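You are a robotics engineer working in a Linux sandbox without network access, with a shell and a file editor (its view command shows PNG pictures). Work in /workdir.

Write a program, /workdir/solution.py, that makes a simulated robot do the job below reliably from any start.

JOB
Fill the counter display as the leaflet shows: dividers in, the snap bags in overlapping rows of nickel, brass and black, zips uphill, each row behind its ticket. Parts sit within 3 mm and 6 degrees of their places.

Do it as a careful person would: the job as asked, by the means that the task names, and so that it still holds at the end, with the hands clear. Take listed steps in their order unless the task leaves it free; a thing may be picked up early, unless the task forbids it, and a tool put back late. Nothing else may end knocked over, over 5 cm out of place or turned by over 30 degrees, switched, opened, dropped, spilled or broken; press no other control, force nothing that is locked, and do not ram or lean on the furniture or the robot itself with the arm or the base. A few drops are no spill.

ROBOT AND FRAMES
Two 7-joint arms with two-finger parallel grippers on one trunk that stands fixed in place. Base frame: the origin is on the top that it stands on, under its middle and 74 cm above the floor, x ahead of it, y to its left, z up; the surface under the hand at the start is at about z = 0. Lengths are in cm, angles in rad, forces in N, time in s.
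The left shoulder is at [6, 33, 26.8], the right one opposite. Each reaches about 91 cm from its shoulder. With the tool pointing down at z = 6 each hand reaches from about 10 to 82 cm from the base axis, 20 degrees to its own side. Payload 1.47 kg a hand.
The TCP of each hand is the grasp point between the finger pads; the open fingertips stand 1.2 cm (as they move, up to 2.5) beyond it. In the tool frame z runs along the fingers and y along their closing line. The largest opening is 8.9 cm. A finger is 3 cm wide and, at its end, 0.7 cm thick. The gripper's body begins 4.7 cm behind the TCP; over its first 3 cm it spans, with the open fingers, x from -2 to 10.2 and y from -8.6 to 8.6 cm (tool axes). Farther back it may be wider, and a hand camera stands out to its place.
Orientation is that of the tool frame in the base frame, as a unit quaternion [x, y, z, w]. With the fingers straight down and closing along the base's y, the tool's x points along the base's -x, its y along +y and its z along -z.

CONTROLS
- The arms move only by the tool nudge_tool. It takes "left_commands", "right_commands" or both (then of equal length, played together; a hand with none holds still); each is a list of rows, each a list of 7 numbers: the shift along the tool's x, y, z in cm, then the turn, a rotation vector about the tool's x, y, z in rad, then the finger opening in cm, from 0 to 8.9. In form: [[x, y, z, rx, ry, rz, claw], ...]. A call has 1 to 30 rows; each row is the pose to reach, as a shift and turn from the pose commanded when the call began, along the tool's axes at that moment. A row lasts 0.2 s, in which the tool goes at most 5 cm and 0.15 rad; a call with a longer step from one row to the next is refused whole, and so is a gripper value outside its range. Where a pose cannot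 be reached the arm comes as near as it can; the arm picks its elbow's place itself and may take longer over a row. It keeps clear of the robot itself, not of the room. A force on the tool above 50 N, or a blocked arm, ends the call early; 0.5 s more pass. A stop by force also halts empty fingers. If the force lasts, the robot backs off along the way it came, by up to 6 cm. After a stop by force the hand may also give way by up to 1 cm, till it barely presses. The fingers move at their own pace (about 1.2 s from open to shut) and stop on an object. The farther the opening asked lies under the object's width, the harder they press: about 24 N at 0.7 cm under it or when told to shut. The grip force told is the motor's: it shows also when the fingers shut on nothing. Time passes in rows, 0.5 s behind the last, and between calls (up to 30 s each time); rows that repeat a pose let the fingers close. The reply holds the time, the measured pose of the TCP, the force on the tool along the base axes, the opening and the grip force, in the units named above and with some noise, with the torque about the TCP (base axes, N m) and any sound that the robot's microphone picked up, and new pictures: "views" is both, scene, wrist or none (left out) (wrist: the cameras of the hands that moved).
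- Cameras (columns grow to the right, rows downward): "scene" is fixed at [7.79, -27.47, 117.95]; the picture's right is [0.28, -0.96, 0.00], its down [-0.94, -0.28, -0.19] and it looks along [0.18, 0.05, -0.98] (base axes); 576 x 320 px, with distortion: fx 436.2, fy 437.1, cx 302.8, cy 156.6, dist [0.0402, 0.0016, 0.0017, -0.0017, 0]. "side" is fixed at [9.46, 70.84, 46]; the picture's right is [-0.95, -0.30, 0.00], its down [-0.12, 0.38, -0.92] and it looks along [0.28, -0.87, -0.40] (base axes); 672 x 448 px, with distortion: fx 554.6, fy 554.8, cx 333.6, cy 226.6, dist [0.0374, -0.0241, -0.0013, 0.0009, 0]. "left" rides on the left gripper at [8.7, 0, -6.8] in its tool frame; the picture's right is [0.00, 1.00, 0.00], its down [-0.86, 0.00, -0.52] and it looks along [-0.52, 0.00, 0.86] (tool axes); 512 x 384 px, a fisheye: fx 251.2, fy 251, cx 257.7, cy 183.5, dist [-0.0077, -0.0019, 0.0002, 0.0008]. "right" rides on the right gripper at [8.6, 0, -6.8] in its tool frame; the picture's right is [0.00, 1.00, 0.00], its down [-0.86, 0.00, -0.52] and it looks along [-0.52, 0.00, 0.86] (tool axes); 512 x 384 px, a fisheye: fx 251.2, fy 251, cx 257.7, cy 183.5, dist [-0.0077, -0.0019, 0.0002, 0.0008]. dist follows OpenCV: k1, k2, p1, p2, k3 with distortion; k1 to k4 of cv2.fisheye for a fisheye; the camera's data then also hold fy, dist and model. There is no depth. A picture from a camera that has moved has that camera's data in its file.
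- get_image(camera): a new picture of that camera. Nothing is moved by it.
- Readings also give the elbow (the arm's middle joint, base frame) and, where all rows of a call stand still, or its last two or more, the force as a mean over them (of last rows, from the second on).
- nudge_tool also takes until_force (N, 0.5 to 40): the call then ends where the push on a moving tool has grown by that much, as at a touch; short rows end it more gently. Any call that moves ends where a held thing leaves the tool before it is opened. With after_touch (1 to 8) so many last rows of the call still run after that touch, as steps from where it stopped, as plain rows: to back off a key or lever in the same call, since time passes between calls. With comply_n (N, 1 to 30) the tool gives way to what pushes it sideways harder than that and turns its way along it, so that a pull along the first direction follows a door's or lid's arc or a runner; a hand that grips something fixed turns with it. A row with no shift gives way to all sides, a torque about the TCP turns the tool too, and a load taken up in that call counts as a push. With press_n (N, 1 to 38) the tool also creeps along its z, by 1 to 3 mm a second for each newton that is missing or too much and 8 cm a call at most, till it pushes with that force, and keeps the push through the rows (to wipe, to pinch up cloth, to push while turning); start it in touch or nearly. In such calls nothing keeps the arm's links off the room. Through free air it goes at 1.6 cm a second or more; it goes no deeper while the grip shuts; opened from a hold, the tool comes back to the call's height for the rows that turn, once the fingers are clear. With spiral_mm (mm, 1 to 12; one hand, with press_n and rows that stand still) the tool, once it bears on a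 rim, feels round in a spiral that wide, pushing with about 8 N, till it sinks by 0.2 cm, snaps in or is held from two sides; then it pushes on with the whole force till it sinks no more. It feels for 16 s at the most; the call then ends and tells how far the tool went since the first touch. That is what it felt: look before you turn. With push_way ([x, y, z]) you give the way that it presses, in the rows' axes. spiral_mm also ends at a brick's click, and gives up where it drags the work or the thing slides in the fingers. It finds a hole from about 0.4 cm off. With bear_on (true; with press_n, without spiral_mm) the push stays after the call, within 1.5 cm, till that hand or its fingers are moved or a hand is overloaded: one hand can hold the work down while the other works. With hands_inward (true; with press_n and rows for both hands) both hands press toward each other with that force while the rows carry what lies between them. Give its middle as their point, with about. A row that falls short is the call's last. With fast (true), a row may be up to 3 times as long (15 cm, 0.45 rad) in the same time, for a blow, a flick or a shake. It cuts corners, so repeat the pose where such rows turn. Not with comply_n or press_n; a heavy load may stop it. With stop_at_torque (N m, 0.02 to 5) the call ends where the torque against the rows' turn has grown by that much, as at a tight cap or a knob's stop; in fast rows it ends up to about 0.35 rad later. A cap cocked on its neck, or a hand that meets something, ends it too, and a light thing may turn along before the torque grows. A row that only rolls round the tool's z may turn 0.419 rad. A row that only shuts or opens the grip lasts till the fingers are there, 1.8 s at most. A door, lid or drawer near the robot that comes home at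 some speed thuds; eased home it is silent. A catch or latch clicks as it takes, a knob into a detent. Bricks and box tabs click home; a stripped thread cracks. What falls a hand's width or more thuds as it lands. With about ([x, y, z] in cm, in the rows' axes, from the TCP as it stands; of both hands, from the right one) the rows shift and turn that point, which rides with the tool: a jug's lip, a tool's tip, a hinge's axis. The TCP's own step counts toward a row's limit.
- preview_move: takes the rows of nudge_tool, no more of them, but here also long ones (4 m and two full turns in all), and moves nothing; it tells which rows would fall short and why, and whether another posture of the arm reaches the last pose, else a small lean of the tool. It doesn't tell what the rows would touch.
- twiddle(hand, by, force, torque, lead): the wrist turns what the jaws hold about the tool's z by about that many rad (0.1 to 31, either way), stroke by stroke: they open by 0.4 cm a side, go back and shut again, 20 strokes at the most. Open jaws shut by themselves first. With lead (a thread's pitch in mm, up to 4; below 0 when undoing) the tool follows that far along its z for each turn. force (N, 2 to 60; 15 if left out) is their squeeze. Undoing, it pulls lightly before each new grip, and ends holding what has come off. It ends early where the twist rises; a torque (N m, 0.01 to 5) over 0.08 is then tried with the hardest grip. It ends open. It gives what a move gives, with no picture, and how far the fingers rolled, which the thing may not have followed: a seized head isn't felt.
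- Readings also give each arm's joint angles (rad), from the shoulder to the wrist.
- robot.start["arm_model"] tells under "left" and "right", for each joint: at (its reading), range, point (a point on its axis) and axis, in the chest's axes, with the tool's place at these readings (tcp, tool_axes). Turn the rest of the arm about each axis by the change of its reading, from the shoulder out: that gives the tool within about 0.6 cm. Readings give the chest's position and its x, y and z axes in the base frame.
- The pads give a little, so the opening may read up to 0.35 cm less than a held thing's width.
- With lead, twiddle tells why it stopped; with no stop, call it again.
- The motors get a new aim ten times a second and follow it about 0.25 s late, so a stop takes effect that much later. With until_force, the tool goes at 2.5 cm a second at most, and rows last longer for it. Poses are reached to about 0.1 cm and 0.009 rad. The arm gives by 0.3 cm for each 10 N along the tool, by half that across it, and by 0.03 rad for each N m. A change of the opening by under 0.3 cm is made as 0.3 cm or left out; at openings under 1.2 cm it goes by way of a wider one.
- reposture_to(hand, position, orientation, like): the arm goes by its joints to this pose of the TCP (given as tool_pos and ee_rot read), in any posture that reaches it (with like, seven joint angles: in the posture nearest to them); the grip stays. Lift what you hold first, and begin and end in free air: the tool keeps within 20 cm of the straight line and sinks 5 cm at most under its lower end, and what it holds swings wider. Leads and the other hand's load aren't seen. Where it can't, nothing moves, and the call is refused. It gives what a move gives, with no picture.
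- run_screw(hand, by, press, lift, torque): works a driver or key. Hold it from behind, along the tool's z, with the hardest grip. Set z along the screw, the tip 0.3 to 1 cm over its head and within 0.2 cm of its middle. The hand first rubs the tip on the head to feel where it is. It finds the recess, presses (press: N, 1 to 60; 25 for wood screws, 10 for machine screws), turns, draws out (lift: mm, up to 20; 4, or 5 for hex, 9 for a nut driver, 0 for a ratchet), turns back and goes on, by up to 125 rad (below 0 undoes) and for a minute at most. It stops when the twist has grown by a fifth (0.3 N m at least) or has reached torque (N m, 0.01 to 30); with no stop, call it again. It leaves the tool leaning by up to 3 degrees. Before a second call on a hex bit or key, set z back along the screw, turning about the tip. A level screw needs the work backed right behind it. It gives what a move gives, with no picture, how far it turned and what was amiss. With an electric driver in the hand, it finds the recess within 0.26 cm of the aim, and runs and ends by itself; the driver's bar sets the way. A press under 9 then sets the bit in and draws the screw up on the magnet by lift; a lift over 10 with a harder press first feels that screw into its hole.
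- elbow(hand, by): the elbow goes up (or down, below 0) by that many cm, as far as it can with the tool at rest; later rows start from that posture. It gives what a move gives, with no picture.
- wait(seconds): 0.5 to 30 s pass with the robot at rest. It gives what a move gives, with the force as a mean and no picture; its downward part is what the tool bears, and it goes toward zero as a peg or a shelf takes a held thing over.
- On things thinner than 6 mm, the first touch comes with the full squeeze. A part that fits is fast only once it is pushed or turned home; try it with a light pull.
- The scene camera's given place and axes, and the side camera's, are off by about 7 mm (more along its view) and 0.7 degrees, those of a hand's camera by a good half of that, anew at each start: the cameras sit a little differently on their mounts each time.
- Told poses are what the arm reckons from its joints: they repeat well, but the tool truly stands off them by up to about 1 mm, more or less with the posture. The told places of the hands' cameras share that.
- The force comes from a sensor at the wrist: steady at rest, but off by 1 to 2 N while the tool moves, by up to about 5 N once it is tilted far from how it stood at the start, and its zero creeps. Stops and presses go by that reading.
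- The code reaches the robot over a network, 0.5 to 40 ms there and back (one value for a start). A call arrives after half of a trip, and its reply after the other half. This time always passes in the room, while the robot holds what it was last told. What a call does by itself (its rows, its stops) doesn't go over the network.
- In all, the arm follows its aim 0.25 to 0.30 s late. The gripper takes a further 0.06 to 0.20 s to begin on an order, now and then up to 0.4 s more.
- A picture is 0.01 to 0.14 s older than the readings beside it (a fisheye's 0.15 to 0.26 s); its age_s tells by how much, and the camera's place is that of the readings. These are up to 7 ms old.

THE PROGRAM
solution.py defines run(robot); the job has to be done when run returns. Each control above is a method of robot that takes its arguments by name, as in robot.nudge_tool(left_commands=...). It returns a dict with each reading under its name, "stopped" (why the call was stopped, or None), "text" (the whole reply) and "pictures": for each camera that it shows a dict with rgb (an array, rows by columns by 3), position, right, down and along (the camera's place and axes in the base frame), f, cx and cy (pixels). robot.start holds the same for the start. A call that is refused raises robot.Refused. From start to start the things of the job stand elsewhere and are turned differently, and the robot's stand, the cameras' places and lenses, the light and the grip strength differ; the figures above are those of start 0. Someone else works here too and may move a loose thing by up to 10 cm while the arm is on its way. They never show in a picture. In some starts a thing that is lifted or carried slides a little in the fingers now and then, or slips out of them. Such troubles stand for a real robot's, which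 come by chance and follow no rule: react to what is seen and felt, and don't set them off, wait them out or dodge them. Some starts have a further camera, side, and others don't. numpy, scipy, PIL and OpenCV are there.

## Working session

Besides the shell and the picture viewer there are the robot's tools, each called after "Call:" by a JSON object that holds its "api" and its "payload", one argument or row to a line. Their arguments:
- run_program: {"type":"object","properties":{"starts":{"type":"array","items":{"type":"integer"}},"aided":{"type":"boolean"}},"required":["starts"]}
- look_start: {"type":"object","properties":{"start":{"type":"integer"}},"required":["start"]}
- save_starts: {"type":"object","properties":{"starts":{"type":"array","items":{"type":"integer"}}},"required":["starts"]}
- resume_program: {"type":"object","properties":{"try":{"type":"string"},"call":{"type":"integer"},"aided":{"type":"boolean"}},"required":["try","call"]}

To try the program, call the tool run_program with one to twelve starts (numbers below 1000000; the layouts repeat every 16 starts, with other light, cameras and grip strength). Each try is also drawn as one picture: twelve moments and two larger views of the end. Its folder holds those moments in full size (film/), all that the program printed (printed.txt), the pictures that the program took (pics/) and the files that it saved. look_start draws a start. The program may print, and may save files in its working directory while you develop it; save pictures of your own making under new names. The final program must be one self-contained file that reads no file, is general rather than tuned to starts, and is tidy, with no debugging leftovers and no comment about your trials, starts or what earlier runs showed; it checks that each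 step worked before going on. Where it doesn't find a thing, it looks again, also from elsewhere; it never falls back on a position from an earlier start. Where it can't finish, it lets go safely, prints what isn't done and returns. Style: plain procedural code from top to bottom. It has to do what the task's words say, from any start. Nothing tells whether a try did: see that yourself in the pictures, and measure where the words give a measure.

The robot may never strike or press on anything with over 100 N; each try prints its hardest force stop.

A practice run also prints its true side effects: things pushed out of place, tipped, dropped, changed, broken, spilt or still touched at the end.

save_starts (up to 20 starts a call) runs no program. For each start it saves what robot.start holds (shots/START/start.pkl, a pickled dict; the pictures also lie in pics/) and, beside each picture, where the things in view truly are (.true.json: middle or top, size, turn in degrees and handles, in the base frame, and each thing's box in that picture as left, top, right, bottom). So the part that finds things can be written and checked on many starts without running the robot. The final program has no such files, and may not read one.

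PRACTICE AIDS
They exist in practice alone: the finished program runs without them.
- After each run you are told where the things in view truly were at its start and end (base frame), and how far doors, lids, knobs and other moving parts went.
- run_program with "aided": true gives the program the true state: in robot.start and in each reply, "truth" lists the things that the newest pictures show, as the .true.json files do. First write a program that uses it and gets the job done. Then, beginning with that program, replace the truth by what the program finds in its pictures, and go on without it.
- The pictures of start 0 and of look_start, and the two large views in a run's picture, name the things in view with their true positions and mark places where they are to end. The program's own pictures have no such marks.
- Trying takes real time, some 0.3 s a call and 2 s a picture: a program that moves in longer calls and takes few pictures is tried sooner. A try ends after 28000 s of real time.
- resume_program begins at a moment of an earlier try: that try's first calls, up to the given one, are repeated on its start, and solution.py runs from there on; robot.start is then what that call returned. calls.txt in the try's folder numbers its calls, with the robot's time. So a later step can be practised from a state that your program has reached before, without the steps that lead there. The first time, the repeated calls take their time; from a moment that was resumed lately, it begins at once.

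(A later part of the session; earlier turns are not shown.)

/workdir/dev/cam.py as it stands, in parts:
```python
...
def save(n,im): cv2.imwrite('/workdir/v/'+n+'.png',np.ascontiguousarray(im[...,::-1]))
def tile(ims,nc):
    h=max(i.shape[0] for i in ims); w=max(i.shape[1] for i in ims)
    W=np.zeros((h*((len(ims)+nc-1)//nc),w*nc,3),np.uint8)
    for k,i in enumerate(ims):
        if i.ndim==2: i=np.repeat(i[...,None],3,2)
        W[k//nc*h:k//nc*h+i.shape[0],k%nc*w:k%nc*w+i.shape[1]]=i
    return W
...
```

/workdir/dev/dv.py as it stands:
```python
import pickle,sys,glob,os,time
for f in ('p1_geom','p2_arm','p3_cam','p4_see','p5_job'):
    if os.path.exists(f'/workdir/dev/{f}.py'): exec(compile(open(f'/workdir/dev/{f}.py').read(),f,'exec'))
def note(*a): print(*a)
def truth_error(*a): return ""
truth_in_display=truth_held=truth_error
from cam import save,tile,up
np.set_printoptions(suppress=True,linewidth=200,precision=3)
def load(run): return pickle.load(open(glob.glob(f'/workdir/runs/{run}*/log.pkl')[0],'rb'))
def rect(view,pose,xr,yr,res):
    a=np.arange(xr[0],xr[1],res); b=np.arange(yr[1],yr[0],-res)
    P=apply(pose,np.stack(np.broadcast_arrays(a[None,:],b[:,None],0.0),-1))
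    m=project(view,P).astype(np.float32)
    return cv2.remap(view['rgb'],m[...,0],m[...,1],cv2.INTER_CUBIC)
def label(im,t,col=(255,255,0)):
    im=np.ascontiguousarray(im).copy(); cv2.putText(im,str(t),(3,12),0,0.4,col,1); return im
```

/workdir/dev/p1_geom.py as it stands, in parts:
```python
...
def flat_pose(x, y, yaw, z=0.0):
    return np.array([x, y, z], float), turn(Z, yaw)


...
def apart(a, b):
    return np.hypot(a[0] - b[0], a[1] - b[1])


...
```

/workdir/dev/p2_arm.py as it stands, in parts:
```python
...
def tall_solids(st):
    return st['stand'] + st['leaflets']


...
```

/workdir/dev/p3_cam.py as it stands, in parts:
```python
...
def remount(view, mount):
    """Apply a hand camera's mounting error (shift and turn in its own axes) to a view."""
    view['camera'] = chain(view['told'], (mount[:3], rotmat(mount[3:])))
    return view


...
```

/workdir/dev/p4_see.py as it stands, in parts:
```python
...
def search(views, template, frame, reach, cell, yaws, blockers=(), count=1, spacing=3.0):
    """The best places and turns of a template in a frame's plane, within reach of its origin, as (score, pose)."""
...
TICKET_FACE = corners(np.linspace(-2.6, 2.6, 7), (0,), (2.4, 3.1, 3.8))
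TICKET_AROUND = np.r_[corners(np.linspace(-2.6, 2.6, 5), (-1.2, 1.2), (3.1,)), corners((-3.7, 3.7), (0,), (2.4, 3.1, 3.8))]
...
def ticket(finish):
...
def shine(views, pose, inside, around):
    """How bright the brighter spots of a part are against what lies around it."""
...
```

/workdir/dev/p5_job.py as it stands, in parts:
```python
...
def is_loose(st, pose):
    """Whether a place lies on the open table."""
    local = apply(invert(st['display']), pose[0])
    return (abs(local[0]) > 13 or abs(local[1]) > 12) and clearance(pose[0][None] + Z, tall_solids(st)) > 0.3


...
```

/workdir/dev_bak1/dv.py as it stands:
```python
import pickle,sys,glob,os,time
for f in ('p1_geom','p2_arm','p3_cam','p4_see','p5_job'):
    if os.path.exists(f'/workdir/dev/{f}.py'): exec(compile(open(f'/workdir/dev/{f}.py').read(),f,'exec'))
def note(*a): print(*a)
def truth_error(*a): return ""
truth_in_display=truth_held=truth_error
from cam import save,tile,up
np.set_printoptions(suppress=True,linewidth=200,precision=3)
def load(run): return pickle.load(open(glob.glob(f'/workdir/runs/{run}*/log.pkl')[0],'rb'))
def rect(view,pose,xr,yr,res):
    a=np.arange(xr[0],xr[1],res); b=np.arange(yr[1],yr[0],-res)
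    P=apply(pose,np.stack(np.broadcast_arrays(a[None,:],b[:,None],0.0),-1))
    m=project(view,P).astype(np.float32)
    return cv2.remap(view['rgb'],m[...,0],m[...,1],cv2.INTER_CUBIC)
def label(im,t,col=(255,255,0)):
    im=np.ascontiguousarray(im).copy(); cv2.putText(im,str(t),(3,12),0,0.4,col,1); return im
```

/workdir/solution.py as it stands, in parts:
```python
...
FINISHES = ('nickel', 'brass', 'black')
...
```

```bash
cd /workdir/dev; cat > a11.py <<'E'
exec(open('dv.py').read())
ims=[]
for run in ('012_start1','012_start9','012_start4'):
    L=load(run); S=pickle.load(open(f'../runs/{run}/st.pkl','rb'))
    views=[l['view'] for l in L[:7]]
    for v in views: v.pop('layers',None); remount(v,S['mount']['right'])
    T={t['name']:t for l in L[:12] for t in l['truth']}
    allb=[t['centre'] for l in L[:7] for t in l['truth'] if 'bag' in t['name'] or 'divider' in t['name']]
    for f in FINISHES:
        part=ticket(f); t0=time.time()
        found=search(views,part['pattern'],flat_pose(*S['display'][0][:2],0),(36,60),0.2,part['yaws'],tall_solids(S),25)
        out=[]
        for s,p in found:
            if not is_loose(S,p) : continue
            tag=[n[:2] for n in FINISHES if apart(T[n+' ticket']['centre'],p[0])<1.5]
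            near=min(apart(b,p[0]) for b in allb)
            if s>0.25 and (tag or near>4.5): out.append('%.2f%s(%.0f,%.0f)%.2f'%(s,'*'+tag[0] if tag else '',*p[0][:2],shine(views,p,TICKET_FACE,TICKET_AROUND)))
        print(run,f,'%.1fs'%(time.time()-t0),out[:9])
    ims+= [views[0]['rgb'],views[2]['rgb']]
save('a11',tile(ims,2))
E
python3 a11.py
```

```text
012_start1 nickel 0.9s ['0.84*ni(35,-56)1.40', '0.76(45,-57)1.94', '0.72(49,-58)1.46', '0.62(14,29)1.32', '0.55(42,-66)1.00', '0.53(46,-44)1.90', '0.53(28,-63)1.06']
012_start1 brass 0.6s ['0.71*br(33,-41)1.01', '0.59(44,26)0.70', '0.52(30,26)0.42', '0.46(35,26)0.89', '0.46(40,26)1.12', '0.45(34,-79)0.68', '0.45(37,-79)0.50', '0.42(28,-79)0.59', '0.37(33,-44)1.04']
012_start1 black 0.6s ['0.84*ni(35,-56)1.40', '0.76(45,-57)1.94', '0.72(49,-58)1.46', '0.62(14,29)1.32', '0.55(42,-66)1.00', '0.53(46,-44)1.90', '0.53(28,-63)1.06']
012_start9 nickel 0.8s ['0.73(44,-38)1.50', '0.68(41,-39)1.90', '0.68(45,-52)1.75', '0.66(41,-53)1.94', '0.64(34,35)1.56', '0.61*ni(34,-55)1.21', '0.57(36,30)1.47']
012_start9 brass 0.6s ['0.62*br(33,-40)0.90', '0.56(28,-79)0.53', '0.56(45,26)0.95', '0.56(38,-79)0.52', '0.50(32,-79)0.60', '0.41(29,25)0.89', '0.39(42,26)0.78', '0.39(33,-37)0.99', '0.33(33,-70)1.01']
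012_start9 black 0.6s ['0.73(44,-38)1.50', '0.68(41,-39)1.90', '0.68(45,-52)1.75', '0.66(41,-53)1.94', '0.64(34,35)1.56', '0.61*ni(34,-55)1.21', '0.57(36,30)1.47']
012_start4 nickel 0.7s ['0.80*ni(32,-55)1.45', '0.73(40,-40)2.19', '0.71(42,-53)1.79', '0.60(46,-53)1.49', '0.59(43,-39)1.56', '0.59(6,-4)0.99', '0.51(-7,-1)1.50']
012_start4 brass 0.6s ['0.77*br(33,-40)1.13', '0.73(45,26)0.68', '0.67(37,-79)0.49', '0.64(28,-79)0.43', '0.55(33,-37)0.88', '0.53(32,-79)0.54', '0.52(36,26)0.78', '0.47(33,-43)1.05', '0.38(33,-70)1.01']
012_start4 black 0.6s ['0.80*ni(32,-55)1.45', '0.73(40,-40)2.19', '0.71(42,-53)1.79', '0.60(46,-53)1.49', '0.59(43,-39)1.56', '0.59(6,-4)0.99', '0.51(-7,-1)1.50']
```

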